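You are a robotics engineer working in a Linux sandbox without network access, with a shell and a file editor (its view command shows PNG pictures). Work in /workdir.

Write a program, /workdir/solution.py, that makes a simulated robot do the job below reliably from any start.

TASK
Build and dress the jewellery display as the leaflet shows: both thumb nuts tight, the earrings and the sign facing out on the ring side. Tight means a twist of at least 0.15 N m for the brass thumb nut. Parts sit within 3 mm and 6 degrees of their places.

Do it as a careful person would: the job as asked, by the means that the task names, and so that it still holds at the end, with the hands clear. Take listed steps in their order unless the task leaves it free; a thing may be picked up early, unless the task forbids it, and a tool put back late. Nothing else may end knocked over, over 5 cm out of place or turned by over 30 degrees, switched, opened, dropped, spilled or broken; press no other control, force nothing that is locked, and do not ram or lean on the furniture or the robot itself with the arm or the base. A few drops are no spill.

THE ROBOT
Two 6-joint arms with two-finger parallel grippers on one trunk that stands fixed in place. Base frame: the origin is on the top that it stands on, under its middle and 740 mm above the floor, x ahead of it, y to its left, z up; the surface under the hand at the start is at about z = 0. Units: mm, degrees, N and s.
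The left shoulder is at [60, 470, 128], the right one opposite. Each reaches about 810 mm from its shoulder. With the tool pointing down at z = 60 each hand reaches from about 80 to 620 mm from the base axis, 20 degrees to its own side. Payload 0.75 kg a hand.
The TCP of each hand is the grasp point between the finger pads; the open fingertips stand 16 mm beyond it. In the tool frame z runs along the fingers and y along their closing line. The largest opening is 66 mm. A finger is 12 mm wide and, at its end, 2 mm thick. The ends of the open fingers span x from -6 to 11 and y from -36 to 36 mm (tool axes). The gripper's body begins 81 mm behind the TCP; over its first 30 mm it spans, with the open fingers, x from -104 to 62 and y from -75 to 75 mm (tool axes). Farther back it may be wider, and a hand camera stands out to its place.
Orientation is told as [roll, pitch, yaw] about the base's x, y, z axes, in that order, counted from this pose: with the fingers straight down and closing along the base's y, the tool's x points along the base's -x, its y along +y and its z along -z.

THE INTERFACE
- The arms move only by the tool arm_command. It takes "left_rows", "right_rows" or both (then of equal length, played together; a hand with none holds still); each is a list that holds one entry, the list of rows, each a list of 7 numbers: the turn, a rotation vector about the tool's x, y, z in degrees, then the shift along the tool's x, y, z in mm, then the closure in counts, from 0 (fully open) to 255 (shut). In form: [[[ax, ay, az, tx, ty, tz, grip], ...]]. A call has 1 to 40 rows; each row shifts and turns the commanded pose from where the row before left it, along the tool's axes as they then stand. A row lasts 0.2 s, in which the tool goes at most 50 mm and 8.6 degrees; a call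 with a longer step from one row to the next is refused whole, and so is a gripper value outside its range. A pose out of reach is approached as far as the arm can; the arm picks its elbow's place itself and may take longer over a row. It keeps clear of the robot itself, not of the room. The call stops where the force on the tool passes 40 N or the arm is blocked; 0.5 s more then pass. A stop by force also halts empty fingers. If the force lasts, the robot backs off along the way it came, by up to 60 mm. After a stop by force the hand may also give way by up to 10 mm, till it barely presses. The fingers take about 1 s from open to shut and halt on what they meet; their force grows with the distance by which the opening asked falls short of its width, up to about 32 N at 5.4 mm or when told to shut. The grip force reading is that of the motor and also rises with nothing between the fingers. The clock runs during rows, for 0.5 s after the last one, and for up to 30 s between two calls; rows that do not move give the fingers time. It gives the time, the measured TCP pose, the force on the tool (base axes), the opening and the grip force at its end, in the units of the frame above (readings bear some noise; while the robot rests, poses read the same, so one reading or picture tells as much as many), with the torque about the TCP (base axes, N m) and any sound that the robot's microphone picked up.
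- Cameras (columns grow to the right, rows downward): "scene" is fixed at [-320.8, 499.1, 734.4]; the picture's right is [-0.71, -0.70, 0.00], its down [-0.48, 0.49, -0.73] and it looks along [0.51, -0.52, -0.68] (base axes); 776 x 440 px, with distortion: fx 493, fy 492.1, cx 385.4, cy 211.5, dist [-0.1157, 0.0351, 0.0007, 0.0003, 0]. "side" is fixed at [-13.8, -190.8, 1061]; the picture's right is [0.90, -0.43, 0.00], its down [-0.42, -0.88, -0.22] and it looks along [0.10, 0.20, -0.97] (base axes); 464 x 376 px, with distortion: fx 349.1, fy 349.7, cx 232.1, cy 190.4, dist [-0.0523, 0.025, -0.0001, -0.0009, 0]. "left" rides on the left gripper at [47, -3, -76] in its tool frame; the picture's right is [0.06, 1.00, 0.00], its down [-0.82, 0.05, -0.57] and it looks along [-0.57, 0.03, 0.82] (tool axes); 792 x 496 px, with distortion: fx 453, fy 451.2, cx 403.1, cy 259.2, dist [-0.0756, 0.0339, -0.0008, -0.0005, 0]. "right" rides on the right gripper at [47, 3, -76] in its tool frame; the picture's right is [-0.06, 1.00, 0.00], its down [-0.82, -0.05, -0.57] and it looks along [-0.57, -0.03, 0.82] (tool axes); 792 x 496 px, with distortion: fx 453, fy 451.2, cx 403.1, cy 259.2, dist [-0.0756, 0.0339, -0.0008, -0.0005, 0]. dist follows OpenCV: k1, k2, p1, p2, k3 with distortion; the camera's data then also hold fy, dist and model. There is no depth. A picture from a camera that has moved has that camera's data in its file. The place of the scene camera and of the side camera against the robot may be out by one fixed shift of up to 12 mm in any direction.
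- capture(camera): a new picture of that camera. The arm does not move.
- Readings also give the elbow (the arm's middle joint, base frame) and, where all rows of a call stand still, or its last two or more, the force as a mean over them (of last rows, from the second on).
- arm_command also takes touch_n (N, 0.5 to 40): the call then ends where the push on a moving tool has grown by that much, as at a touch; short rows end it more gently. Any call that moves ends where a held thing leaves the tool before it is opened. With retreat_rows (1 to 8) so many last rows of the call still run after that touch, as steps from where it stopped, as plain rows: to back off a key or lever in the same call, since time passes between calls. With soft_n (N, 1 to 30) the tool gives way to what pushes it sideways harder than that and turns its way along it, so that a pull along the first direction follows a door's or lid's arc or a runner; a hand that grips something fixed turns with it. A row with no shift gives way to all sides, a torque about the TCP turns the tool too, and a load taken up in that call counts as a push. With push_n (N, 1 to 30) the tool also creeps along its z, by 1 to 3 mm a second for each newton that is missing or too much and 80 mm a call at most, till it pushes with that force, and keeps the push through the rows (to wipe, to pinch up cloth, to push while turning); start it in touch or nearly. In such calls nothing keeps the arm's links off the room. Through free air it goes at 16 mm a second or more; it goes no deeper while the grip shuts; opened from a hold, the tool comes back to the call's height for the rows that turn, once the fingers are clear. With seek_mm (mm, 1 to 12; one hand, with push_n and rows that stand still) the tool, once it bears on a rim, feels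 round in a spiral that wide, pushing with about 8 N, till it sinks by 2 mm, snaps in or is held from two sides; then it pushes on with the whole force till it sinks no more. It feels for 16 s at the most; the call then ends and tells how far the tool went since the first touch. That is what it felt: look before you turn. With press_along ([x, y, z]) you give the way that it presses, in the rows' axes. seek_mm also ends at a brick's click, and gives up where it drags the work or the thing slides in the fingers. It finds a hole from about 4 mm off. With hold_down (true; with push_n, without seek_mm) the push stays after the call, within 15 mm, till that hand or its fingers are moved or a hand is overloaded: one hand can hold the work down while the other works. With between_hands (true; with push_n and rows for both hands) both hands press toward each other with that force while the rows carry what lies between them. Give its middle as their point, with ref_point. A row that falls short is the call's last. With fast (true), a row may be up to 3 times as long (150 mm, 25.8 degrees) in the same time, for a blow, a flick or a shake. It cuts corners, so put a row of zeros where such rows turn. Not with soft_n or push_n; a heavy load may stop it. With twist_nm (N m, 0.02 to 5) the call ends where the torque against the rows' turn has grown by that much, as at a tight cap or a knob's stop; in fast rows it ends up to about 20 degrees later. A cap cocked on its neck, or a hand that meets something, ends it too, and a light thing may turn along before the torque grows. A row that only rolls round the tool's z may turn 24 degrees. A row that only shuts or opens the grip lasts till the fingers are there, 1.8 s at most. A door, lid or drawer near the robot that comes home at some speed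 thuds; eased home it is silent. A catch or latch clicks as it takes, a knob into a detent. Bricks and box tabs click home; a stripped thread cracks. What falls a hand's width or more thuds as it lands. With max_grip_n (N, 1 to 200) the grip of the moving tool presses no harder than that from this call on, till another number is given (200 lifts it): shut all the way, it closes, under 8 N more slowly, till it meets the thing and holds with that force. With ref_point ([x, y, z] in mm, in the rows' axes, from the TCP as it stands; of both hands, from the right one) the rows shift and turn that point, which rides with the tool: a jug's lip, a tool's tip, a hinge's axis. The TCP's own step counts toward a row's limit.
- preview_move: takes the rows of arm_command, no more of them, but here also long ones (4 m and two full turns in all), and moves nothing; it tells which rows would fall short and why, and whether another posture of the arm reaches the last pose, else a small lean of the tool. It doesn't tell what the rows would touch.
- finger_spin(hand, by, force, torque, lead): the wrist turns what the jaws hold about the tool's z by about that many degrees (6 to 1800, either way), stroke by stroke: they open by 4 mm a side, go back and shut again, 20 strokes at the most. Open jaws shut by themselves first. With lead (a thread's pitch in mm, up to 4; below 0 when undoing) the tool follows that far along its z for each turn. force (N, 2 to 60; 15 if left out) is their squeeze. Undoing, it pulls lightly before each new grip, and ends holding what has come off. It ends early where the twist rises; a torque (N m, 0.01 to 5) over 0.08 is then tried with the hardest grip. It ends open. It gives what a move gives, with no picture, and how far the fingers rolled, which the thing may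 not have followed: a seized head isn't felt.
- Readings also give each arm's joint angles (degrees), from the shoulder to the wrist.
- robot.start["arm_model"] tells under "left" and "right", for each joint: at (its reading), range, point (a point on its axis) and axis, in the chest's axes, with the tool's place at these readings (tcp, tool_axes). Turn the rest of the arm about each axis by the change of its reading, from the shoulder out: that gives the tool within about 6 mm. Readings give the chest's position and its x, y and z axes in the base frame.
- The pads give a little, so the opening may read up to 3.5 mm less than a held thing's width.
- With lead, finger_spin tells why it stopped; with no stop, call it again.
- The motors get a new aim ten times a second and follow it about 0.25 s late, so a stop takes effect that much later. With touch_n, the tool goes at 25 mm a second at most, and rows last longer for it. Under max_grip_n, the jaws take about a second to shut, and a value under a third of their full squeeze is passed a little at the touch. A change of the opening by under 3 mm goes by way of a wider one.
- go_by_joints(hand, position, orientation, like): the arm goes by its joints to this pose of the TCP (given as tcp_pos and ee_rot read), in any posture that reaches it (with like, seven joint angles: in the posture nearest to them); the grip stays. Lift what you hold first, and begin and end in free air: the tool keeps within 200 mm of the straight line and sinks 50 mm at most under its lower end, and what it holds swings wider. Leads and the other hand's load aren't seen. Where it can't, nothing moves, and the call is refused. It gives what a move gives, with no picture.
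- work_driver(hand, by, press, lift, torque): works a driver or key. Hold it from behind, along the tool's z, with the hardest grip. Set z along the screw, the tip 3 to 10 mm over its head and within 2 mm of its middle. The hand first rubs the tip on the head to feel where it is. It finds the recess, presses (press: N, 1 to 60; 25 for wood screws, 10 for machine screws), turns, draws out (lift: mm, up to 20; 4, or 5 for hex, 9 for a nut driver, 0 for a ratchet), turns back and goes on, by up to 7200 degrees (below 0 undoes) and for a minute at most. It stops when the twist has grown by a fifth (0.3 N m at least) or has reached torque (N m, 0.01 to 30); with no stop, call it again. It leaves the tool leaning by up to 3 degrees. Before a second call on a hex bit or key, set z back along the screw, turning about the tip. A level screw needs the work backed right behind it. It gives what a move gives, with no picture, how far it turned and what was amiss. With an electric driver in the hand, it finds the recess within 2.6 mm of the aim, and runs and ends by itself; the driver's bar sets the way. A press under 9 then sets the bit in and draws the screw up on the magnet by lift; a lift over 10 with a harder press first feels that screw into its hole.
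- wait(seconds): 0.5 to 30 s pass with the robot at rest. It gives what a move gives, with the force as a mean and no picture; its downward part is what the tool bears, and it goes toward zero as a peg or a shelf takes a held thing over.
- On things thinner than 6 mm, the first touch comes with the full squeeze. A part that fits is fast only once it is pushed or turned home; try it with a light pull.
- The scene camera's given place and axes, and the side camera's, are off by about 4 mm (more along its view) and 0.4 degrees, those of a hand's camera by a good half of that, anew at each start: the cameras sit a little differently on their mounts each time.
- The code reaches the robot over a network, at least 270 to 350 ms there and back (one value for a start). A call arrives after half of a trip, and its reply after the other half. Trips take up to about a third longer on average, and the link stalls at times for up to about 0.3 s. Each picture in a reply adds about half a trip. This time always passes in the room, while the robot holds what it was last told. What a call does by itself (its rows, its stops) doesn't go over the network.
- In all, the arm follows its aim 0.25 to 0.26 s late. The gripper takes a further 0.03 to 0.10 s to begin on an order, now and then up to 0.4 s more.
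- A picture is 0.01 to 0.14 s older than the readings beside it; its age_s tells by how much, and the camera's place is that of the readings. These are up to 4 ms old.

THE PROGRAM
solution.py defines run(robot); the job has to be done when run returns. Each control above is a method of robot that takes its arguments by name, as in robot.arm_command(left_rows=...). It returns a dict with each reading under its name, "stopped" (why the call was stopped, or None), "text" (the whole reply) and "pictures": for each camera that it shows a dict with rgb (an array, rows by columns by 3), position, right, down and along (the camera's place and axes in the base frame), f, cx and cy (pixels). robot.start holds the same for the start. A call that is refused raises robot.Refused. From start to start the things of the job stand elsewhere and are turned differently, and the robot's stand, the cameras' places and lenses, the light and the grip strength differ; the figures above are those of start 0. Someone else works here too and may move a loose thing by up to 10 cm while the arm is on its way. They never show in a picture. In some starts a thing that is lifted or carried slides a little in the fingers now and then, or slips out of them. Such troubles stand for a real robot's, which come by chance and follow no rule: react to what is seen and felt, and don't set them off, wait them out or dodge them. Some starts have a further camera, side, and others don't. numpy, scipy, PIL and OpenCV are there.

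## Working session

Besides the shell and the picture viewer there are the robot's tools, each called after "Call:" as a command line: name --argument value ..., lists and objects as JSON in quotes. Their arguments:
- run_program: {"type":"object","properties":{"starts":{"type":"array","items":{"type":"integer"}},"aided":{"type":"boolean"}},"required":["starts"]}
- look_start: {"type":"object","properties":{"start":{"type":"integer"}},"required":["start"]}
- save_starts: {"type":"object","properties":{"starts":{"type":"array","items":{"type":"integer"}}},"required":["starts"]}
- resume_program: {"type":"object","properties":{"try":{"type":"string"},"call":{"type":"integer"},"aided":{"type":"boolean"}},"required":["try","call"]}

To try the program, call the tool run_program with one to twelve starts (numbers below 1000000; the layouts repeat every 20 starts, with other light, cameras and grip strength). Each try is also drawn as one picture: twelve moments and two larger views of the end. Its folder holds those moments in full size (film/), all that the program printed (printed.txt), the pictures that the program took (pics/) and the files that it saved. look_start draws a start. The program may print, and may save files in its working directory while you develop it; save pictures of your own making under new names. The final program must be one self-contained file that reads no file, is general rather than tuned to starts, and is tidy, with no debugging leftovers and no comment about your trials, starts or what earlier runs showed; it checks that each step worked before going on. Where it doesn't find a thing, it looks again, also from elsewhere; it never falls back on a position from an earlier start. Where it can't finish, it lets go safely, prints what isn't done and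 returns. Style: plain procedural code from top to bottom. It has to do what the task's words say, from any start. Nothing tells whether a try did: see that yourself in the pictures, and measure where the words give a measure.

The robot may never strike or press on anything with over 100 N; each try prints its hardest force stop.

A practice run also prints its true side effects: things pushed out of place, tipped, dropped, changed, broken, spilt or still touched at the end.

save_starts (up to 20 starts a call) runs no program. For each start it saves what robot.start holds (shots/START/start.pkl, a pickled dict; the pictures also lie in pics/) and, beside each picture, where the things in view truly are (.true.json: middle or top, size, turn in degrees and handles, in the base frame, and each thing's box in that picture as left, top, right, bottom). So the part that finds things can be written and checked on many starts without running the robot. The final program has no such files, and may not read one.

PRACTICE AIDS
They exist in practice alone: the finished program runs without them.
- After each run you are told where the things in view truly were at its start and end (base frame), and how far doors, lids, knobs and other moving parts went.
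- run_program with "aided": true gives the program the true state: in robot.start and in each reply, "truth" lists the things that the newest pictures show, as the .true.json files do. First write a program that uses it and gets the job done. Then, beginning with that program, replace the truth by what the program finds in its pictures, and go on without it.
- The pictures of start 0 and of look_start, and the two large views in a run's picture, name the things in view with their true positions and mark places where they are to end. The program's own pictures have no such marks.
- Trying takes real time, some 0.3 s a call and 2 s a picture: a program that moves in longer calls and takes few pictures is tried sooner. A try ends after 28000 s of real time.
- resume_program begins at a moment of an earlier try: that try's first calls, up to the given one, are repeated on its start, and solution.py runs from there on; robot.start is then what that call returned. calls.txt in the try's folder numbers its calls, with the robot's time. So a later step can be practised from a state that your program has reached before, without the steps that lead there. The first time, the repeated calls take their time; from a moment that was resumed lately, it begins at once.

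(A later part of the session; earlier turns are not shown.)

Call:
run_program --starts '[20,21,22,23,24,26,27,28,29,30,34,35]' --aided true

```text
start 20: the program ran to its end; ended at 1592 s after 785 calls; force stops 0; side effects: none; picture: runs/019_start20/film.png
truly, at the start (base frame, mm): display base middle [301.0, 7.0, 13.0], turned -87.0 degrees; square post middle [340.0, 192.0, 60.0], turned -112.0 degrees; square post middle [401.0, -83.0, 60.0], turned -86.0 degrees; slotted shelf middle [195.0, 10.0, 8.0], turned -90.0 degrees; ring cone middle [67.0, 201.0, 27.0], turned 112.0 degrees; jade ring middle [331.0, 302.0, 5.0], turned 113.0 degrees; ring cone middle [452.0, 305.0, 27.0], turned -19.0 degrees; amber ring middle [110.0, 149.0, 5.0], turned -56.0 degrees; ring cone middle [277.0, 214.0, 27.0], turned -17.0 degrees; amethyst ring middle [126.0, 332.0, 5.0], turned 100.0 degrees; turquoise earring card middle [172.0, -377.0, 41.0], turned -89.0 degrees; carnelian earring card middle [241.0, -291.0, 41.0], turned -89.0 degrees; lapis earring card middle [171.0, -292.0, 41.0], turned -89.0 degrees; small sign middle [241.0, -376.0, 31.0], turned -89.0 degrees; brass thumb nut middle [95.0, -6.0, 8.0], turned 79.0 degrees; brass thumb nut middle [17.0, -293.0, 8.0], turned -147.0 degrees
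truly, at the end (base frame, mm): display base middle [299.0, 5.0, 13.0], turned -89.0 degrees; square post middle [332.0, 118.0, 70.0], turned -91.0 degrees; square post middle [337.0, -106.0, 70.0], turned -91.0 degrees; slotted shelf middle [335.0, 6.0, 113.0], turned -89.0 degrees; ring cone middle [264.0, 49.0, 46.0], turned 107.0 degrees; jade ring middle [263.0, 103.0, 36.0], turned 71.0 degrees; ring cone middle [263.0, 104.0, 46.0], turned 76.0 degrees; amber ring middle [265.0, 48.0, 36.0], turned -66.0 degrees; ring cone middle [265.0, -6.0, 46.0], turned 43.0 degrees; amethyst ring middle [265.0, -6.0, 36.0], turned 31.0 degrees; turquoise earring card middle [328.0, 61.0, 144.0], turned -89.0 degrees; carnelian earring card middle [329.0, 6.0, 144.0], turned -89.0 degrees; lapis earring card middle [331.0, -50.0, 144.0], turned -89.0 degrees; small sign middle [267.0, -77.0, 39.0], turned -89.0 degrees; brass thumb nut middle [332.0, 118.0, 129.0], turned -175.0 degrees; brass thumb nut middle [337.0, -106.0, 129.0], turned 1.0 degrees
Trying again: the lapis isn't where it was expected

start 21: the program ran to its end; ended at 1677 s after 803 calls; force stops 0; side effects: none; picture: runs/019_start21/film.png
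truly, at the start (base frame, mm): display base middle [407.0, 16.0, 13.0], turned -89.0 degrees; square post middle [433.0, 180.0, 60.0], turned -89.0 degrees; square post middle [419.0, -199.0, 60.0], turned -58.0 degrees; slotted shelf middle [127.0, -95.0, 8.0], turned 73.0 degrees; ring cone middle [246.0, 87.0, 27.0], turned 142.0 degrees; jade ring middle [516.0, 60.0, 5.0], turned 12.0 degrees; ring cone middle [189.0, 143.0, 27.0], turned -51.0 degrees; amber ring middle [230.0, 341.0, 5.0], turned -128.0 degrees; ring cone middle [324.0, 260.0, 27.0], turned 157.0 degrees; amethyst ring middle [461.0, 396.0, 5.0], turned -109.0 degrees; turquoise earring card middle [388.0, -405.0, 41.0], turned -64.0 degrees; carnelian earring card middle [413.0, -298.0, 41.0], turned -64.0 degrees; lapis earring card middle [350.0, -329.0, 41.0], turned -64.0 degrees; small sign middle [450.0, -374.0, 31.0], turned -64.0 degrees; brass thumb nut middle [286.0, 151.0, 8.0], turned 141.0 degrees; brass thumb nut middle [524.0, -246.0, 8.0], turned -99.0 degrees
truly, at the end (base frame, mm): display base middle [400.0, 11.0, 13.0], turned -94.0 degrees; square post middle [443.0, 120.0, 70.0], turned -96.0 degrees; square post middle [428.0, -104.0, 70.0], turned -96.0 degrees; slotted shelf middle [436.0, 8.0, 113.0], turned 86.0 degrees; ring cone middle [373.0, 113.0, 46.0], turned -22.0 degrees; jade ring middle [372.0, 113.0, 36.0], turned 115.0 degrees; ring cone middle [369.0, 57.0, 46.0], turned 38.0 degrees; amber ring middle [369.0, 56.0, 36.0], turned 45.0 degrees; ring cone middle [365.0, 2.0, 46.0], turned -13.0 degrees; amethyst ring middle [366.0, 2.0, 36.0], turned 34.0 degrees; turquoise earring card middle [434.0, 64.0, 144.0], turned -94.0 degrees; carnelian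 earring card middle [430.0, 9.0, 144.0], turned -94.0 degrees; lapis earring card middle [427.0, -47.0, 144.0], turned -94.0 degrees; small sign middle [361.0, -69.0, 39.0], turned -94.0 degrees; brass thumb nut middle [443.0, 120.0, 129.0], turned -15.0 degrees; brass thumb nut middle [428.0, -104.0, 129.0], turned -107.0 degrees

start 22: the program ran to its end; ended at 1519 s after 729 calls; force stops 0; side effects: none; picture: runs/019_start22/film.png
truly, at the start (base frame, mm): display base middle [288.0, 8.0, 13.0], turned -97.0 degrees; square post middle [304.0, 198.0, 60.0], turned -66.0 degrees; square post middle [381.0, -205.0, 60.0], turned -63.0 degrees; slotted shelf middle [118.0, -117.0, 8.0], turned -94.0 degrees; ring cone middle [120.0, 112.0, 27.0], turned 107.0 degrees; jade ring middle [246.0, 336.0, 5.0], turned -72.0 degrees; ring cone middle [88.0, 284.0, 27.0], turned -144.0 degrees; amber ring middle [181.0, 286.0, 5.0], turned -160.0 degrees; ring cone middle [407.0, 301.0, 27.0], turned -35.0 degrees; amethyst ring middle [405.0, -54.0, 5.0], turned -132.0 degrees; turquoise earring card middle [228.0, -273.0, 41.0], turned -107.0 degrees; carnelian earring card middle [320.0, -213.0, 41.0], turned -107.0 degrees; lapis earring card middle [253.0, -192.0, 41.0], turned -107.0 degrees; small sign middle [294.0, -294.0, 31.0], turned -107.0 degrees; brass thumb nut middle [253.0, 216.0, 8.0], turned -70.0 degrees; brass thumb nut middle [204.0, -387.0, 8.0], turned -93.0 degrees
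truly, at the end (base frame, mm): display base middle [286.0, 2.0, 13.0], turned -99.0 degrees; square post middle [340.0, 107.0, 70.0], turned 169.0 degrees; square post middle [304.0, -114.0, 70.0], turned 79.0 degrees; slotted shelf middle [322.0, -3.0, 113.0], turned -99.0 degrees; ring cone middle [269.0, 106.0, 46.0], turned 20.0 degrees; jade ring middle [270.0, 106.0, 36.0], turned -133.0 degrees; ring cone middle [251.0, -2.0, 46.0], turned 161.0 degrees; amber ring middle [261.0, 51.0, 36.0], turned -67.0 degrees; ring cone middle [260.0, 52.0, 46.0], turned 21.0 degrees; amethyst ring middle [252.0, -1.0, 36.0], turned 127.0 degrees; turquoise earring card middle [326.0, 54.0, 144.0], turned -99.0 degrees; carnelian earring card middle [317.0, -2.0, 144.0], turned -99.0 degrees; lapis earring card middle [307.0, -57.0, 144.0], turned -99.0 degrees; small sign middle [240.0, -72.0, 39.0], turned -99.0 degrees; brass thumb nut middle [340.0, 107.0, 129.0], turned 5.0 degrees; brass thumb nut middle [304.0, -114.0, 129.0], turned -58.0 degrees

start 23: the program ran to its end; ended at 1595 s after 756 calls; force stops 0; side effects: none; picture: runs/019_start23/film.png
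truly, at the start (base frame, mm): display base middle [344.0, -38.0, 13.0], turned -103.0 degrees; square post middle [439.0, 205.0, 60.0], turned -96.0 degrees; square post middle [417.0, -220.0, 60.0], turned -125.0 degrees; slotted shelf middle [155.0, -96.0, 8.0], turned -82.0 degrees; ring cone middle [407.0, 140.0, 27.0], turned 95.0 degrees; jade ring middle [300.0, 189.0, 5.0], turned -92.0 degrees; ring cone middle [487.0, 22.0, 27.0], turned -35.0 degrees; amber ring middle [273.0, 398.0, 5.0], turned 19.0 degrees; ring cone middle [290.0, 325.0, 27.0], turned -7.0 degrees; amethyst ring middle [493.0, 139.0, 5.0], turned 27.0 degrees; turquoise earring card middle [304.0, -372.0, 41.0], turned -90.0 degrees; carnelian earring card middle [374.0, -287.0, 41.0], turned -90.0 degrees; lapis earring card middle [304.0, -287.0, 41.0], turned -90.0 degrees; small sign middle [373.0, -372.0, 31.0], turned -90.0 degrees; brass thumb nut middle [321.0, 271.0, 8.0], turned 131.0 degrees; brass thumb nut middle [468.0, -294.0, 8.0], turned -27.0 degrees
truly, at the end (base frame, mm): display base middle [340.0, -44.0, 13.0], turned -106.0 degrees; square post middle [405.0, 54.0, 70.0], turned -108.0 degrees; square post middle [344.0, -162.0, 70.0], turned -108.0 degrees; slotted shelf middle [375.0, -53.0, 113.0], turned -106.0 degrees; ring cone middle [320.0, 8.0, 46.0], turned 63.0 degrees; jade ring middle [335.0, 60.0, 36.0], turned 26.0 degrees; ring cone middle [305.0, -45.0, 46.0], turned -94.0 degrees; amber ring middle [320.0, 8.0, 36.0], turned 112.0 degrees; ring cone middle [334.0, 61.0, 46.0], turned -149.0 degrees; amethyst ring middle [306.0, -46.0, 36.0], turned -167.0 degrees; turquoise earring card middle [385.0, 2.0, 144.0], turned -106.0 degrees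; carnelian earring card middle [370.0, -51.0, 144.0], turned -106.0 degrees; lapis earring card middle [354.0, -106.0, 144.0], turned -106.0 degrees; small sign middle [286.0, -114.0, 39.0], turned -106.0 degrees; brass thumb nut middle [405.0, 54.0, 129.0], turned -114.0 degrees; brass thumb nut middle [344.0, -162.0, 129.0], turned -115.0 degrees
Trying again: the shelf isn't where it was expected

start 24: the program ran to its end; ended at 1619 s after 775 calls; force stops 0; side effects: none; picture: runs/019_start24/film.png
truly, at the start (base frame, mm): display base middle [387.0, -59.0, 13.0], turned -90.0 degrees; square post middle [499.0, 187.0, 60.0], turned -94.0 degrees; square post middle [390.0, -288.0, 60.0], turned -104.0 degrees; slotted shelf middle [220.0, -98.0, 8.0], turned 90.0 degrees; ring cone middle [486.0, 64.0, 27.0], turned -112.0 degrees; jade ring middle [213.0, 86.0, 5.0], turned 18.0 degrees; ring cone middle [368.0, 374.0, 27.0], turned -165.0 degrees; amber ring middle [132.0, 268.0, 5.0], turned 20.0 degrees; ring cone middle [147.0, -6.0, 27.0], turned 30.0 degrees; amethyst ring middle [433.0, 191.0, 5.0], turned -79.0 degrees; turquoise earring card middle [241.0, -374.0, 41.0], turned -105.0 degrees; carnelian earring card middle [331.0, -309.0, 41.0], turned -105.0 degrees; lapis earring card middle [263.0, -291.0, 41.0], turned -105.0 degrees; small sign middle [308.0, -391.0, 31.0], turned -105.0 degrees; brass thumb nut middle [429.0, 137.0, 8.0], turned 9.0 degrees; brass thumb nut middle [286.0, -144.0, 8.0], turned 128.0 degrees
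truly, at the end (base frame, mm): display base middle [384.0, -62.0, 13.0], turned -93.0 degrees; square post middle [425.0, 48.0, 70.0], turned 175.0 degrees; square post middle [414.0, -175.0, 70.0], turned 175.0 degrees; slotted shelf middle [420.0, -63.0, 113.0], turned -93.0 degrees; ring cone middle [349.0, -70.0, 46.0], turned 152.0 degrees; jade ring middle [354.0, 39.0, 36.0], turned 164.0 degrees; ring cone middle [355.0, 40.0, 46.0], turned -75.0 degrees; amber ring middle [351.0, -15.0, 36.0], turned 171.0 degrees; ring cone middle [352.0, -15.0, 46.0], turned -1.0 degrees; amethyst ring middle [349.0, -70.0, 36.0], turned -113.0 degrees; turquoise earring card middle [417.0, -6.0, 144.0], turned -93.0 degrees; carnelian earring card middle [414.0, -62.0, 144.0], turned -93.0 degrees; lapis earring card middle [411.0, -119.0, 144.0], turned -93.0 degrees; small sign middle [346.0, -141.0, 39.0], turned -93.0 degrees; brass thumb nut middle [425.0, 48.0, 129.0], turned 16.0 degrees; brass thumb nut middle [414.0, -175.0, 129.0], turned -161.0 degrees

start 26: the program ran to its end; ended at 1586 s after 773 calls; force stops 0; side effects: none; picture: runs/019_start26/film.png
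truly, at the start (base frame, mm): display base middle [415.0, 10.0, 13.0], turned -90.0 degrees; square post middle [423.0, 235.0, 60.0], turned -99.0 degrees; square post middle [458.0, -241.0, 60.0], turned -64.0 degrees; slotted shelf middle [268.0, -32.0, 8.0], turned 92.0 degrees; ring cone middle [129.0, 220.0, 27.0], turned 116.0 degrees; jade ring middle [291.0, 145.0, 5.0], turned 113.0 degrees; ring cone middle [494.0, 315.0, 27.0], turned -100.0 degrees; amber ring middle [475.0, 240.0, 5.0], turned 6.0 degrees; ring cone middle [341.0, 187.0, 27.0], turned 179.0 degrees; amethyst ring middle [308.0, 232.0, 5.0], turned 120.0 degrees; turquoise earring card middle [261.0, -302.0, 41.0], turned -92.0 degrees; carnelian earring card middle [335.0, -221.0, 41.0], turned -92.0 degrees; lapis earring card middle [265.0, -218.0, 41.0], turned -92.0 degrees; small sign middle [330.0, -305.0, 31.0], turned -92.0 degrees; brass thumb nut middle [317.0, 303.0, 8.0], turned -96.0 degrees; brass thumb nut middle [404.0, -307.0, 8.0], turned 101.0 degrees
truly, at the end (base frame, mm): display base middle [410.0, 6.0, 13.0], turned -93.0 degrees; square post middle [451.0, 116.0, 70.0], turned -95.0 degrees; square post middle [440.0, -107.0, 70.0], turned -94.0 degrees; slotted shelf middle [446.0, 4.0, 113.0], turned 87.0 degrees; ring cone middle [376.0, -3.0, 46.0], turned -25.0 degrees; jade ring middle [382.0, 107.0, 36.0], turned 160.0 degrees; ring cone middle [378.0, 52.0, 46.0], turned 141.0 degrees; amber ring middle [379.0, 52.0, 36.0], turned 48.0 degrees; ring cone middle [381.0, 107.0, 46.0], turned 79.0 degrees; amethyst ring middle [375.0, -4.0, 36.0], turned -48.0 degrees; turquoise earring card middle [443.0, 61.0, 144.0], turned -93.0 degrees;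 carnelian earring card middle [441.0, 5.0, 144.0], turned -93.0 degrees; lapis earring card middle [440.0, -52.0, 144.0], turned -93.0 degrees; small sign middle [372.0, -74.0, 39.0], turned -93.0 degrees; brass thumb nut middle [451.0, 116.0, 129.0], turned 27.0 degrees; brass thumb nut middle [440.0, -107.0, 129.0], turned -19.0 degrees
Trying again: the nut isn't where it was expected

start 27: the program ran to its end; ended at 1643 s after 769 calls; force stops 0; side effects: none; picture: runs/019_start27/film.png
truly, at the start (base frame, mm): display base middle [392.0, 23.0, 13.0], turned -95.0 degrees; square post middle [392.0, 261.0, 60.0], turned -84.0 degrees; square post middle [449.0, -217.0, 60.0], turned -70.0 degrees; slotted shelf middle [186.0, 69.0, 8.0], turned -104.0 degrees; ring cone middle [279.0, 452.0, 27.0], turned -156.0 degrees; jade ring middle [333.0, 232.0, 5.0], turned 0.0 degrees; ring cone middle [288.0, 190.0, 27.0], turned -92.0 degrees; amber ring middle [61.0, 185.0, 5.0], turned 53.0 degrees; ring cone middle [227.0, 273.0, 27.0], turned -96.0 degrees; amethyst ring middle [136.0, 259.0, 5.0], turned 42.0 degrees; turquoise earring card middle [257.0, -333.0, 41.0], turned -88.0 degrees; carnelian earring card middle [323.0, -246.0, 41.0], turned -88.0 degrees; lapis earring card middle [253.0, -249.0, 41.0], turned -88.0 degrees; small sign middle [326.0, -331.0, 31.0], turned -88.0 degrees; brass thumb nut middle [400.0, 198.0, 8.0], turned -121.0 degrees; brass thumb nut middle [387.0, -268.0, 8.0], turned 74.0 degrees
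truly, at the end (base frame, mm): display base middle [388.0, 19.0, 13.0], turned -97.0 degrees; square post middle [437.0, 126.0, 70.0], turned -9.0 degrees; square post middle [410.0, -97.0, 70.0], turned -9.0 degrees; slotted shelf middle [424.0, 15.0, 113.0], turned 83.0 degrees; ring cone middle [354.0, 13.0, 46.0], turned -122.0 degrees; jade ring middle [367.0, 122.0, 36.0], turned 9.0 degrees; ring cone middle [367.0, 122.0, 46.0], turned 96.0 degrees; amber ring middle [360.0, 67.0, 36.0], turned 148.0 degrees; ring cone middle [360.0, 67.0, 46.0], turned -145.0 degrees; amethyst ring middle [354.0, 13.0, 36.0], turned -163.0 degrees; turquoise earring card middle [425.0, 72.0, 144.0], turned -97.0 degrees; carnelian earring card middle [418.0, 16.0, 144.0], turned -97.0 degrees; lapis earring card middle [412.0, -40.0, 144.0], turned -97.0 degrees; small sign middle [345.0, -58.0, 39.0], turned -97.0 degrees; brass thumb nut middle [437.0, 126.0, 129.0], turned 45.0 degrees; brass thumb nut middle [410.0, -97.0, 129.0], turned -67.0 degrees
Trying again: the shelf isn't where it was expected

start 28: the program ran to its end; ended at 1544 s after 750 calls; force stops 0; side effects: none; picture: runs/019_start28/film.png
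truly, at the start (base frame, mm): display base middle [354.0, -11.0, 13.0], turned -86.0 degrees; square post middle [448.0, 220.0, 60.0], turned -100.0 degrees; square post middle [436.0, -194.0, 60.0], turned -59.0 degrees; slotted shelf middle [239.0, -24.0, 8.0], turned 90.0 degrees; ring cone middle [151.0, 192.0, 27.0], turned 39.0 degrees; jade ring middle [178.0, -10.0, 5.0], turned 9.0 degrees; ring cone middle [313.0, 238.0, 27.0], turned -35.0 degrees; amber ring middle [513.0, 310.0, 5.0], turned -65.0 degrees; ring cone middle [427.0, 168.0, 27.0], turned 28.0 degrees; amethyst ring middle [221.0, 279.0, 5.0], turned 168.0 degrees; turquoise earring card middle [271.0, -329.0, 41.0], turned -61.0 degrees; carnelian earring card middle [291.0, -221.0, 41.0], turned -61.0 degrees; lapis earring card middle [230.0, -255.0, 41.0], turned -61.0 degrees; small sign middle [332.0, -295.0, 31.0], turned -61.0 degrees; brass thumb nut middle [134.0, 57.0, 8.0], turned 88.0 degrees; brass thumb nut middle [459.0, 51.0, 8.0], turned -139.0 degrees
truly, at the end (base frame, mm): display base middle [353.0, -13.0, 13.0], turned -86.0 degrees; square post middle [381.0, 101.0, 70.0], turned -178.0 degrees; square post middle [396.0, -122.0, 70.0], turned -89.0 degrees; slotted shelf middle [389.0, -10.0, 113.0], turned 94.0 degrees; ring cone middle [316.0, 30.0, 46.0], turned -94.0 degrees; jade ring middle [312.0, 85.0, 36.0], turned -93.0 degrees; ring cone middle [312.0, 85.0, 46.0], turned 72.0 degrees; amber ring middle [317.0, 30.0, 36.0], turned 107.0 degrees; ring cone middle [320.0, -25.0, 46.0], turned -149.0 degrees; amethyst ring middle [319.0, -26.0, 36.0], turned -101.0 degrees; turquoise earring card middle [380.0, 46.0, 144.0], turned -86.0 degrees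; carnelian earring card middle [384.0, -11.0, 144.0], turned -86.0 degrees; lapis earring card middle [388.0, -66.0, 144.0], turned -86.0 degrees; small sign middle [325.0, -96.0, 39.0], turned -86.0 degrees; brass thumb nut middle [396.0, -122.0, 129.0], turned -4.0 degrees; brass thumb nut middle [381.0, 101.0, 129.0], turned -60.0 degrees

start 29: the program ran to its end; ended at 1721 s after 824 calls; force stops 0; side effects: none; picture: runs/019_start29/film.png
truly, at the start (base frame, mm): display base middle [415.0, -33.0, 13.0], turned -91.0 degrees; square post middle [479.0, 171.0, 60.0], turned -63.0 degrees; square post middle [363.0, -260.0, 60.0], turned -71.0 degrees; slotted shelf middle [164.0, -235.0, 8.0], turned -175.0 degrees; ring cone middle [251.0, -44.0, 27.0], turned 61.0 degrees; jade ring middle [256.0, -141.0, 5.0], turned 136.0 degrees; ring cone middle [111.0, 244.0, 27.0], turned -157.0 degrees; amber ring middle [323.0, 193.0, 5.0], turned 68.0 degrees; ring cone middle [314.0, 256.0, 27.0], turned 52.0 degrees; amethyst ring middle [357.0, 376.0, 5.0], turned -143.0 degrees; turquoise earring card middle [343.0, -434.0, 41.0], turned -88.0 degrees; carnelian earring card middle [411.0, -347.0, 41.0], turned -88.0 degrees; lapis earring card middle [341.0, -349.0, 41.0], turned -88.0 degrees; small sign middle [413.0, -431.0, 31.0], turned -88.0 degrees; brass thumb nut middle [294.0, 78.0, 8.0], turned -105.0 degrees; brass thumb nut middle [510.0, 54.0, 8.0], turned -79.0 degrees
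truly, at the end (base frame, mm): display base middle [411.0, -36.0, 13.0], turned -93.0 degrees; square post middle [453.0, 74.0, 70.0], turned -5.0 degrees; square post middle [441.0, -149.0, 70.0], turned 176.0 degrees; slotted shelf middle [448.0, -37.0, 113.0], turned 87.0 degrees; ring cone middle [380.0, 11.0, 46.0], turned 27.0 degrees; jade ring middle [384.0, 66.0, 36.0], turned -116.0 degrees; ring cone middle [377.0, -44.0, 46.0], turned 3.0 degrees; amber ring middle [380.0, 10.0, 36.0], turned -66.0 degrees; ring cone middle [383.0, 66.0, 46.0], turned -85.0 degrees; amethyst ring middle [377.0, -45.0, 36.0], turned 14.0 degrees; turquoise earring card middle [445.0, 19.0, 144.0], turned -93.0 degrees; carnelian earring card middle [442.0, -37.0, 144.0], turned -93.0 degrees; lapis earring card middle [439.0, -93.0, 144.0], turned -93.0 degrees; small sign middle [373.0, -115.0, 39.0], turned -93.0 degrees; brass thumb nut middle [441.0, -149.0, 129.0], turned -86.0 degrees; brass thumb nut middle [453.0, 74.0, 129.0], turned -141.0 degrees
Trying again: the amber isn't where it was expected

start 30: the program ran to its end; ended at 1691 s after 826 calls; force stops 0; side effects: none; picture: runs/019_start30/film.png
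truly, at the start (base frame, mm): display base middle [439.0, -47.0, 13.0], turned -93.0 degrees; square post middle [447.0, 184.0, 60.0], turned -77.0 degrees; square post middle [363.0, -223.0, 60.0], turned -54.0 degrees; slotted shelf middle [160.0, -140.0, 8.0], turned -109.0 degrees; ring cone middle [210.0, 195.0, 27.0], turned -133.0 degrees; jade ring middle [261.0, 163.0, 5.0], turned -54.0 degrees; ring cone middle [341.0, 256.0, 27.0], turned 3.0 degrees; amber ring middle [395.0, 203.0, 5.0], turned 31.0 degrees; ring cone middle [334.0, 106.0, 27.0], turned -107.0 degrees; amethyst ring middle [218.0, 84.0, 5.0], turned -179.0 degrees; turquoise earring card middle [319.0, -455.0, 41.0], turned -76.0 degrees; carnelian earring card middle [366.0, -355.0, 41.0], turned -76.0 degrees; lapis earring card middle [298.0, -373.0, 41.0], turned -76.0 degrees; small sign middle [387.0, -438.0, 31.0], turned -76.0 degrees; brass thumb nut middle [438.0, 331.0, 8.0], turned 153.0 degrees; brass thumb nut middle [300.0, -248.0, 8.0], turned -87.0 degrees
truly, at the end (base frame, mm): display base middle [438.0, -50.0, 13.0], turned -95.0 degrees; square post middle [484.0, 59.0, 70.0], turned -96.0 degrees; square post middle [463.0, -165.0, 70.0], turned 173.0 degrees; slotted shelf middle [473.0, -53.0, 113.0], turned 85.0 degrees; ring cone middle [408.0, -2.0, 46.0], turned -62.0 degrees; jade ring middle [414.0, 52.0, 36.0], turned 156.0 degrees; ring cone middle [414.0, 53.0, 46.0], turned -103.0 degrees; amber ring middle [409.0, -2.0, 36.0], turned -93.0 degrees; ring cone middle [403.0, -56.0, 46.0], turned -102.0 degrees; amethyst ring middle [405.0, -56.0, 36.0], turned 175.0 degrees; turquoise earring card middle [473.0, 4.0, 144.0], turned -95.0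 degrees; carnelian earring card middle [468.0, -52.0, 144.0], turned -95.0 degrees; lapis earring card middle [463.0, -108.0, 144.0], turned -95.0 degrees; small sign middle [396.0, -129.0, 39.0], turned -95.0 degrees; brass thumb nut middle [484.0, 59.0, 129.0], turned 177.0 degrees; brass thumb nut middle [463.0, -165.0, 129.0], turned 111.0 degrees

start 34: the program ran to its end; ended at 1624 s after 788 calls; force stops 0; side effects: none; picture: runs/019_start34/film.png
truly, at the start (base frame, mm): display base middle [294.0, 54.0, 13.0], turned -91.0 degrees; square post middle [349.0, 258.0, 60.0], turned -57.0 degrees; square post middle [393.0, -206.0, 60.0], turned -96.0 degrees; slotted shelf middle [190.0, -15.0, 8.0], turned -91.0 degrees; ring cone middle [85.0, -41.0, 27.0], turned -5.0 degrees; jade ring middle [273.0, 343.0, 5.0], turned -57.0 degrees; ring cone middle [178.0, 154.0, 27.0], turned 92.0 degrees; amber ring middle [428.0, 284.0, 5.0], turned 124.0 degrees; ring cone middle [203.0, 378.0, 27.0], turned -69.0 degrees; amethyst ring middle [103.0, 284.0, 5.0], turned -37.0 degrees; turquoise earring card middle [191.0, -365.0, 41.0], turned -61.0 degrees; carnelian earring card middle [212.0, -257.0, 41.0], turned -61.0 degrees; lapis earring card middle [151.0, -290.0, 41.0], turned -61.0 degrees; small sign middle [252.0, -332.0, 31.0], turned -61.0 degrees; brass thumb nut middle [202.0, 285.0, 8.0], turned -65.0 degrees; brass thumb nut middle [494.0, -272.0, 8.0], turned 35.0 degrees
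truly, at the end (base frame, mm): display base middle [292.0, 50.0, 13.0], turned -92.0 degrees; square post middle [333.0, 161.0, 70.0], turned 86.0 degrees; square post middle [325.0, -63.0, 70.0], turned -94.0 degrees; slotted shelf middle [330.0, 49.0, 113.0], turned -92.0 degrees; ring cone middle [258.0, 41.0, 46.0], turned -64.0 degrees; jade ring middle [262.0, 150.0, 36.0], turned -149.0 degrees; ring cone middle [262.0, 151.0, 46.0], turned 66.0 degrees; amber ring middle [260.0, 95.0, 36.0], turned -42.0 degrees; ring cone middle [260.0, 96.0, 46.0], turned -163.0 degrees; amethyst ring middle [258.0, 41.0, 36.0], turned -85.0 degrees; turquoise earring card middle [327.0, 106.0, 144.0], turned -92.0 degrees; carnelian earring card middle [325.0, 50.0, 144.0], turned -92.0 degrees; lapis earring card middle [322.0, -6.0, 144.0], turned -92.0 degrees; small sign middle [255.0, -31.0, 39.0], turned -92.0 degrees; brass thumb nut middle [334.0, 161.0, 129.0], turned -114.0 degrees; brass thumb nut middle [325.0, -63.0, 129.0], turned 2.0 degrees

start 35: the program ran to its end; ended at 1721 s after 831 calls; force stops 0; side effects: none; picture: runs/019_start35/film.png
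truly, at the start (base frame, mm): display base middle [405.0, -25.0, 13.0], turned -91.0 degrees; square post middle [404.0, 139.0, 60.0], turned -99.0 degrees; square post middle [361.0, -250.0, 60.0], turned -117.0 degrees; slotted shelf middle [301.0, 25.0, 8.0], turned 88.0 degrees; ring cone middle [371.0, 224.0, 27.0], turned -173.0 degrees; jade ring middle [482.0, 169.0, 5.0], turned -73.0 degrees; ring cone middle [262.0, 301.0, 27.0], turned 103.0 degrees; amber ring middle [181.0, 125.0, 5.0], turned 114.0 degrees; ring cone middle [238.0, 246.0, 27.0], turned -98.0 degrees; amethyst ring middle [499.0, -107.0, 5.0], turned -84.0 degrees; turquoise earring card middle [175.0, -282.0, 41.0], turned -105.0 degrees; carnelian earring card middle [265.0, -217.0, 41.0], turned -105.0 degrees; lapis earring card middle [197.0, -199.0, 41.0], turned -105.0 degrees; small sign middle [243.0, -299.0, 31.0], turned -105.0 degrees; brass thumb nut middle [305.0, 215.0, 8.0], turned 53.0 degrees; brass thumb nut middle [207.0, -109.0, 8.0], turned -30.0 degrees
truly, at the end (base frame, mm): display base middle [403.0, -26.0, 13.0], turned -92.0 degrees; square post middle [442.0, 85.0, 70.0], turned -4.0 degrees; square post middle [435.0, -139.0, 70.0], turned -94.0 degrees; slotted shelf middle [439.0, -27.0, 113.0], turned 88.0 degrees; ring cone middle [372.0, 75.0, 46.0], turned -27.0 degrees; jade ring middle [372.0, 74.0, 36.0], turned 100.0 degrees; ring cone middle [369.0, -35.0, 46.0], turned 156.0 degrees; amber ring middle [371.0, 19.0, 36.0], turned -24.0 degrees; ring cone middle [370.0, 20.0, 46.0], turned 110.0 degrees; amethyst ring middle [370.0, -35.0, 36.0], turned -14.0 degrees; turquoise earring card middle [435.0, 29.0, 144.0], turned -92.0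 degrees; carnelian earring card middle [434.0, -26.0, 144.0], turned -92.0 degrees; lapis earring card middle [434.0, -83.0, 144.0], turned -92.0 degrees; small sign middle [367.0, -107.0, 39.0], turned -92.0 degrees; brass thumb nut middle [442.0, 85.0, 129.0], turned -147.0 degrees; brass thumb nut middle [435.0, -139.0, 129.0], turned 120.0 degrees
Trying again: the jade isn't where it was expected
```

```bash
cd /workdir && dev/sm 019 | cut -c1-420; for r in runs/019*; do echo == $r; grep -E 'twists|TROUBLE|MOVED' $r/log.txt | sed -E 's/ +/ /g; s/(^|[^0-9])0\./\1./g' | cut -c1-220; done
```

```text
== 019_start20 | 189 cone (-0)| 270 cone (-1)| 323 cone (-2)| 372 jade (0)| 424 ambe (1)| 478 amet (1)| 534 sign (-0)| 587 post (0)| 636 post (-0)| 685 shel (0)| 735 nut (-0)| 793 nut (-0)| 1190 turq (0)| 1250 turq (0)| 1319 carn (-0)| 1376 lapi (1) TROUBLE | 1512 lapi (-1)
== 019_start21 | 198 cone (0)| 278 cone (-0)| 342 cone (-0)| 399 jade (-0)| 455 ambe (0)| 508 amet (1)| 584 sign (1)| 658 post (-0)| 717 post (-1)| 775 shel (0)| 849 nut (-0)| 907 nut (1)| 1379 turq (1)| 1452 turq (-0)| 1532 carn (0)| 1600 lapi (1)
== 019_start22 | 198 cone (-0)| 286 cone (-0)| 338 cone (-0)| 393 jade (-1)| 450 ambe (1)| 513 amet (0)| 567 sign (-0)| 631 post (-0)| 692 post (0)| 748 shel (0)| 810 nut (-0)| 867 nut (-0)| 1314 turq (1)| 1385 carn (-0)| 1445 lapi (-1)
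== 019_start23 | 196 cone (0)| 282 cone (-1)| 345 cone (0)| 399 jade (1)| 460 ambe (1)| 518 amet (-0)| 581 sign (0)| 648 post (-0)| 700 post (0)| 757 shel  TROUBLE | 847 shel (0)| 913 nut (-0)| 970 nut (0)| 1410 turq (-0)| 1474 carn (-1)| 1531 lapi (-1)
== 019_start24 | 311 cone (0)| 374 cone (-1)| 440 cone (1)| 498 jade (0)| 558 ambe (1)| 615 amet (0)| 676 sign (1)| 733 post (0)| 791 post (0)| 850 shel (-2)| 911 nut (0)| 967 nut (-0)| 1417 turq (-0)| 1474 carn (-0)| 1546 lapi (-1)
== 019_start26 | 183 cone (0)| 261 cone (-0)| 321 cone (-0)| 374 jade (-0)| 440 ambe (1)| 499 amet (1)| 556 sign (0)| 610 post (-0)| 662 post (-0)| 720 shel (-0)| 787 nut  TROUBLE | 874 nut (-0)| 930 nut (0)| 1382 turq (2)| 1437 carn (-1)| 1514 lapi (0)
== 019_start27 | 184 cone (0)| 267 cone (0)| 332 cone (-0)| 389 jade (1)| 444 ambe (0)| 501 amet (-0)| 557 sign (0)| 612 nut (0)| 668 post (-0)| 725 post (-0)| 778 shel  TROUBLE | 874 shel (-1)| 949 nut (-0)| 1013 nut (0)| 1458 turq (-0)| 1519 carn (1)| 1572 lapi (-0)
== 019_start28 | 177 cone (-0)| 256 cone (-0)| 311 cone (-0)| 382 jade (0)| 440 ambe (-0)| 506 amet (0)| 566 sign (-0)| 620 nut (-1)| 671 post (16)(-0)| 759 post (-0)| 813 shel (-1)| 875 nut (-1)| 923 nut (0)| 1354 turq (-1)| 1411 carn (-1)| 1472 lapi (-0)
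== 019_start29 | 189 cone (0)| 272 cone (-0)| 328 cone (0)| 383 jade (-0)| 440 ambe  TROUBLE | 541 ambe (1)| 601 amet (1)| 664 sign (0)| 721 nut (1)| 789 post (-1)| 842 post (-0)| 899 shel (-2)| 956 nut (0)| 1013 nut (-0)| 1442 turq (-0)| 1498 turq (-0)| 1564 carn (-0)| 1636 lapi (0)
== 019_start30 | 184 cone (0)| 264 cone (-0)| 319 cone (0)| 378 jade (-1)| 448 ambe (1)| 514 amet (0)| 572 sign (0)| 636 post (0)| 705 post (0)| 771 shel (-1)| 836 nut (1)| 912 nut (1)| 1422 turq (-1)| 1501 turq (2)| 1565 carn (1)| 1624 lapi (0)
== 019_start34 | 232 cone (-2)| 306 cone (-0)| 363 cone (0)| 442 jade (0)| 497 ambe (1)| 571 amet (-0)| 644 sign (0)| 702 post (-1)| 759 post (-0)| 823 shel (0)| 871 nut (-0)| 923 nut (-0)| 1366 turq (1)| 1458 carn (-0)| 1533 lapi (-0)
== 019_start35 | 170 cone (1)| 259 cone (-0)| 331 cone (-0)| 380 jade  TROUBLE | 482 jade (-2)| 548 ambe (0)| 624 amet (1)| 684 sign (0)| 749 post (-0)| 814 post (-0)| 871 shel (0)| 937 nut (0)| 1007 nut (-0)| 1448 carn (-0)| 1500 turq (-3)| 1573 turq (1)| 1647 lapi (-1)
== runs/019_start20
1014.9 c497 p167 twists .12 [ . . .01 .02 .01 .01 .05 -. .04 .1 .04 .03 .03 .04 .07 .11 .13 .14 .17 .27 .27] .24 23.60
1186.6 c583 p176 twists .11 [ . . . -.01 -.02 .01 -.01 .01 .01 .01 .07 .06 .06 .09 .12 .12 .14 .18 .24 .28] .24 23.90
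1430.8 c713 p217 TROUBLE the lapis isn't where it was expected
== runs/019_start21
1173.0 c549 p173 twists .11 [ . . -.01 -.01 .03 -. -.01 .01 .03 . -.02 .01 .05 -.03 .05 .01 .02 .03 .04 .03 .1 .09 .09 .11 .14 .21 .19 .25] .22 23.50
1375.4 c649 p182 twists .14 [ . . -.01 .01 -.02 -.03 -.01 -.06 . .03 .03 .03 .05 .06 .01 .03 .05 .08 .12 .19 .16 .19 .18 .14 .1 .04 .21 .24 .25] .23 23.70
== runs/019_start22
1113.0 c525 p170 twists .14 [ . . . -. -.01 .01 .03 -. .05 .02 .03 .02 .02 .01 .05 .04 .05 .02 .05 .04 .05 .05 .06 .11 .11 .2 .16 .21 .29] .22 23.60
1311.2 c623 p179 twists .12 [ . . .02 .05 .01 .03 -.03 .01 .04 .02 .01 .06 .01 .03 -.02 -.02 . .02 .02 .07 .08 .05 .09 .17 .21 .21] .20 23.70
== runs/019_start23
 767.5 c348 p130 MOVED slotted shelf [ 109. -179. 8.] -83.00 0
 767.5 c349 p131 TROUBLE the shelf isn't where it was expected
1223.9 c568 p188 twists .11 [ . . .01 .03 .02 .04 -. .01 . .01 .04 -.02 -.04 .01 -.01 .01 .02 .03 .05 .03 .04 .02 .06 .08 .13 .16 .18 .24 .21] .21 23.40
1406.9 c657 p197 twists .12 [. . .02 .05 .06 . .02 .02 .03 .01 .04 .04 .02 .07 .11 .12 .05 .12 .18 .15 .22 .25] .21 23.50
== runs/019_start24
1222.7 c575 p193 twists .15 [ . . .01 .02 .01 .01 -. -.02 .01 -.03 .04 .04 .04 .04 .07 .12 .1 .18 .13 .21 .24 .23] .23 24.10
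1413.4 c670 p202 twists .13 [ . . . .03 .02 .01 .01 .03 .03 -.01 .04 .04 .07 .07 .08 .08 .11 .09 .08 .12 .08 .12 .19 .21 .26] .22 23.60
== runs/019_start26
 799.9 c376 p140 MOVED brass thumb nut [318. 249. 8.] -72.00 0
 799.9 c377 p141 TROUBLE the nut isn't where it was expected
1187.9 c575 p194 twists .13 [ . . .05 -.03 .01 .02 . . .01 -.02 .02 .01 . .01 -.01 .03 .01 .02 .04 .08 .12 .14 .15 .23 .22] .20 23.70
1379.2 c667 p203 twists .10 [. . .04 .04 .04 .02 .09 .03 .1 .03 .1 .08 .14 .13 .08 .17 .14 .21 .24] .20 23.80
== runs/019_start27
 788.5 c359 p138 MOVED slotted shelf [212. 114. 8.] -104.00 0
 788.5 c360 p139 TROUBLE the shelf isn't where it was expected
1254.4 c574 p196 twists .15 [ . . -.02 -.01 -.02 .03 -.02 -.03 -. -.05 .03 .04 -.01 .01 .03 . .01 .05 . .04 .01 .08 .09 .15 .15 .14 .21 .22 .31] .25 23.60
1454.4 c671 p205 twists .11 [ . . .05 -.01 -.01 .03 .02 -.01 .02 .01 .01 .01 .02 .04 -.03 .01 .03 .04 .01 .09 .08 .11 .15 .13 .21 .24] .20 23.60
== runs/019_start28
1153.7 c555 p189 twists .12 [. . .04 .04 .04 .02 .03 .07 .06 .03 .09 .07 .01 .07 .07 .09 .1 .15 .18 .18 .2 .27] .21 23.40
1350.8 c652 p198 twists .12 [ . . .04 .04 -.01 .01 .03 .02 -. .07 .05 -. -. .05 .02 .05 .03 .07 .05 .1 .14 .13 .18 .23 .27] .23 23.60
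== runs/019_start29
 454.7 c192 p77 MOVED amber ring [378. 169. 5.] 69.00 0
 456.9 c194 p78 TROUBLE the amber isn't where it was expected
1257.9 c589 p201 twists .11 [ . . -.01 .05 .03 .03 .01 .01 .01 .05 -.01 .06 .02 .05 .03 .03 .04 -.02 .03 .09 .11 .1 .17 .16 .26] .20 24.00
1438.9 c677 p210 twists .10 [. . .07 .07 .08 .04 .08 .08 .05 .11 .1 .1 .02 .12 .11 .11 .14 .19 .19 .27] .22 23.80
== runs/019_start30
1210.5 c577 p176 twists .10 [. . .07 .07 .04 .08 .07 .1 .08 .04 .08 .09 .07 .03 .06 .07 .09 .09 .12 .13 .18 .17 .2 .24] .20 24.00
1418.3 c679 p185 twists .13 [ . . -.01 -.01 . .04 .01 .03 -.02 .01 -. .01 .02 .03 .02 .02 .05 .08 .1 .14 .15 .17 .24 .26] .22 23.70
1586.4 c769 p213 MOVED lapis earring card [ 292. -374. 41.] -76.00 3
== runs/019_start34
1173.2 c564 p180 twists .15 [ . . .04 .02 -.02 -.01 .01 .01 .01 .03 -.02 -. .01 .03 .01 . -.02 -.05 -.02 -. .04 -. .05 .01 .06 .07 .14 .15 .2 .23] .19 23.50
1362.7 c660 p189 twists .14 [ . . . .02 .03 .02 .01 .02 .01 .03 .04 .01 .05 .04 .07 .1 .1 .09 .13 .11 .16 .05 -. .18 .2 .2 .27] .22 23.70
== runs/019_start35
 395.3 c169 p69 MOVED jade ring [556. 233. 5.] -81.00 0
 397.5 c171 p70 TROUBLE the jade isn't where it was expected
1253.1 c600 p195 twists .12 [ . . -. .02 -.03 .02 .04 -. .06 -.03 -.01 -. .02 .02 .02 .06 .09 .1 .14 .16 .19 .21 .25] .22 23.60
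1444.5 c695 p204 twists .12 [ . . -.01 .03 -. .01 -. .02 -.03 .03 . .01 .02 .02 .02 .05 .1 .1 .15 .18 .21 .24] .21 23.50
```

```bash
cd /workdir && cat dev/core.py dev/rep.py | head -120; ls runs/019_start20 | grep -v snap | head -30
```

```text
import glob,pickle,sys,os,json
for _f in sorted(glob.glob('/workdir/src/[a-y]_*.py')): exec(compile(open(_f).read(),_f,'exec'))
np.set_printoptions(suppress=True,linewidth=200,precision=2)
def draw(pic,things,k=1,gam=.7,box=None):
    im=(255*(pic.rgb[:,:,::-1]/255)**gam).astype(np.uint8)
    x0,y0,x1,y1=box or (0,0,im.shape[1],im.shape[0])
    im=cv2.resize(im[y0:y1,x0:x1],None,fx=k,fy=k,interpolation=cv2.INTER_CUBIC if k>1 else cv2.INTER_AREA)
    for t in things:
        e=edge_candidates(t,pic,3)
        ok=(e.weights*(np.abs(e.offsets)<1.6)).max(1)
        for p,o in zip(e.pixels,ok):
            c=(0,255,0) if o>.5 else (0,255,255) if o>.2 else (0,0,255)
            cv2.circle(im,tuple(int(v) for v in (((p-[x0,y0])+.5)*k-.5)*16),14,c,-1,cv2.LINE_AA,4)
    return im
def hs(ims):
    H=max(i.shape[0] for i in ims);return np.hstack([np.pad(i,((0,H-i.shape[0]),(0,3),(0,0))) for i in ims])
def vs(ims):
    H=max(i.shape[1] for i in ims);return np.vstack([np.pad(i,((0,3),(0,H-i.shape[1]),(0,0))) for i in ims])
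def grid(ims,n,out='/workdir/v/a.png'): cv2.imwrite(out,vs([hs(ims[i:i+n]) for i in range(0,len(ims),n)]))
def campose(c):
    T=shift(*c['position']);T[:3,:3]=Rotation.from_matrix(np.array([c['right'],c['down'],c['along']]).T).as_matrix();return T
def truths(s):
    T={}
    for f in glob.glob(f'/workdir/shots/{s%20}/pics/*.true.json'):
        for t in json.load(open(f))['things']: T[(t['name'],tuple(t['centre']))]=t
    return [T[k] for k in sorted(T)]
def mount0(s):
    T=shift(47.2,-3*s,-75.9);T[:3,:3]=Rotation.from_matrix(np.array([[.06*s,.9982,0],[-.817,.049*s,-.5746],[-.5736,.0345*s,.8184]]).T).as_matrix();return T
def picfiles(run):
    F=sorted(glob.glob(f'/workdir/runs/{run}/pics/*.png'),key=lambda f:int(os.path.basename(f).split('_')[0]))
    return F[len(F)-open(f'/workdir/runs/{run}/trace.txt').read().count(' capture '):]
def picdata(f):
    d=json.load(open(f[:-4]+'.json'));d['rgb']=cv2.imread(f)[:,:,::-1].copy();return d
def loadsnap(run,n):
    files=picfiles(run)
    class U(pickle.Unpickler):
        def persistent_load(self,k):
            if k[0]=='shape': return SHAPES[k[1]]
            if k[0]=='rgb' and k[1] is None: return np.zeros((496,792,3),np.uint8)
            if k[0]=='rgb': return cv2.imread(files[k[1]] if isinstance(k[1],int) else f'/workdir/runs/{run}/pics/000_{k[1]}.png')[:,:,::-1].copy()
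    job,extra=U(open(f'/workdir/runs/{run}/snap{n:03d}.pkl','rb')).load()
    vars(JOB).update(vars(job))
    for e in extra:
        for p in e if isinstance(e,list) else [e]:
            if hasattr(p,'maps'): p.maps={}
    return extra
def named(n): return [t for t in JOB.things if t.name==n][0]
KIND={'display base':'base','slotted shelf':'shelf','ring cone':'cone','square post':'post','brass thumb nut':'nut','small sign':'sign','jade ring':'jade','amber ring':'amber','amethyst ring':'amethyst'}
def true_things(ts):
    out=[]
    for i,t in enumerate(ts):
        k=KIND.get(t['name']) or (t['name'].split()[0] if 'earring' in t['name'] else None)
        if k is None: continue
        if k not in SHAPES: k='card'
        out.append(make_thing(t['name']+str(i),k,shift(t['centre'][0],t['centre'][1],t['foot_top_z'][0])@turn(Z,t['yaw'])))
    return out
def pix_rays(p,step):
    H,W=p.rgb.shape[:2];g=np.stack(np.meshgrid(np.arange(0.,W,step),np.arange(0.,H,step)),-1)
    r=cv2.undistortPoints(((g-p.centre)/p.focal).reshape(-1,1,2),np.eye(3),np.array(p.dist,float))[:,0]
    return carry(world(p),900*np.c_[r,np.ones(len(r))]),g.shape[:2]
def gather(p,things,C):
    pts,sh=pix_rays(p,2);eye=world(p)[:3,3];M=[]
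    for t in things:
        if norm(world(t)[:3,3]-eye)>480 or not to_pixels(p,carry(world(t),t.shape.points))[1].any(): continue
        cols=list(dict.fromkeys(t.shape.colour))
        for k,hl in enumerate(t.shape.hulls):
            s=make_thing('x','x',world(t),None,Record(**dict(vars(t.shape),hulls=[hl])))
            m=hidden_by(s,eye,pts,0).reshape(sh);M.append((t,list(COLOURS)[cols[min(k,len(cols)-1)]],m))
    tot=sum(m.astype(int) for _,_,m in M);T=tint(cv2.GaussianBlur(p.rgb.astype(np.float32),(0,0),.8))[::2,::2]-p.white
    clear=cv2.erode(blind_map(p),np.ones((15,15),np.uint8))[::2,::2]>0
    for t,c,m in M:
        m=cv2.erode(np.uint8(m&(tot==1)&clear),np.ones((3,3),np.uint8))>0;v=T[m]
        if c in('jade','amber','amethyst'): v=v[norm(v[:,:2],axis=1)>.15]
        C.setdefault(c,[]).append(v[np.random.permutation(len(v))[:60]])
    return T,tot,clear,pts,sh
def scatter(C,out='/workdir/v/a.png'):
    col=dict(table=(255,200,120),walnut=(20,60,140),beech=(120,220,240),white=(255,255,255),brass=(0,200,160),kraft=(200,120,255),black=(128,128,128),jade=(0,255,0),amber=(0,120,255),amethyst=(255,0,200),turquoise=(255,255,0),carnelian=(0,0,255),lapis=(255,0,0))
    ims=[]
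    for (i,j),(xr,yr) in zip(((0,1),(0,2),(1,2)),(((-1.2,1.4),(1,-2.2)),((-1.2,1.4),(.5,-2.7)),((-1.8,.8),(.5,-2.7)))):
        im=np.zeros((640,520,3),np.uint8)
        for v in np.arange(-3,2,.2):
            x=int((v-xr[0])*200);y=int((yr[0]-v)*200);cv2.line(im,(x,0),(x,640),(40,40,40));cv2.line(im,(0,y),(640,y),(40,40,40));cv2.putText(im,'%.1f'%v,(x,10),0,.3,(255,255,255));cv2.putText(im,'%.1f'%v,(0,y),0,.3,(255,255,255))
        for c,v in C.items():
            v=np.vstack(v);v=v[np.random.permutation(len(v))[:3000]];x=((v[:,i]-xr[0])*200).astype(int).clip(0,519);y=((yr[0]-v[:,j])*200).astype(int).clip(0,639);im[y,x]=col[c]
        ims.append(im)
    grid(ims,3,out)
def truth_here(s):
    T=true_things(truths(s));B=[t for t in T if t.kind=='base'][0];M=named('base').pose@inv(B.pose)
    for t in T: t.pose=M@t.pose
    return T
def rectify(p,pose,xs,zs,k=5,axes=(0,2),off=0):
    u,v=np.meshgrid(np.arange(xs[0],xs[1],1/k),np.arange(zs[1],zs[0],-1/k));P=np.full(u.shape+(3,),float(off));P[...,axes[0]]=u;P[...,axes[1]]=v
    im=sample(p.rgb,to_pixels(p,carry(pose,P))[0])[:,:,::-1];im=(255*(im/255)**.6).astype(np.uint8).copy()
    for x in range(-(-xs[0]//10)*10,xs[1],10):
        for z in range(-(-zs[0]//10)*10,zs[1],10): cv2.circle(im,(int((x-xs[0])*k),int((zs[1]-z)*k)),1,(0,0,255) if x and z else (0,255,0),-1)
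    return im
import glob
def rep(a,b,count=1):
    n=0
    for f in glob.glob('/workdir/src/*.py'):
        s=open(f).read()
        if a in s:
            n+=s.count(a);open(f,'w').write(s.replace(a,b))
    if n!=count: print('!!! replaced',n,'times:',a[:70])
def redef(src):
    import re
    for part in re.split(r'\n\n\n(?=def )',src.strip('\n')):
        name=re.match(r'def (\w+)',part).group(1);n=0
        for f in glob.glob('/workdir/src/*.py'):
            s=open(f).read();m=re.search(r'^def %s\(.*?\n\n\n'%name,s,re.S|re.M)
            if m: n+=1;open(f,'w').write(s[:m.start()]+part+'\n\n\n'+s[m.end():])
        if n!=1: print('!!! redef',name,n)
calls.txt
film
film.png
log.txt
pics
printed.txt
replies.pkl
solution.py
trace.txt
```

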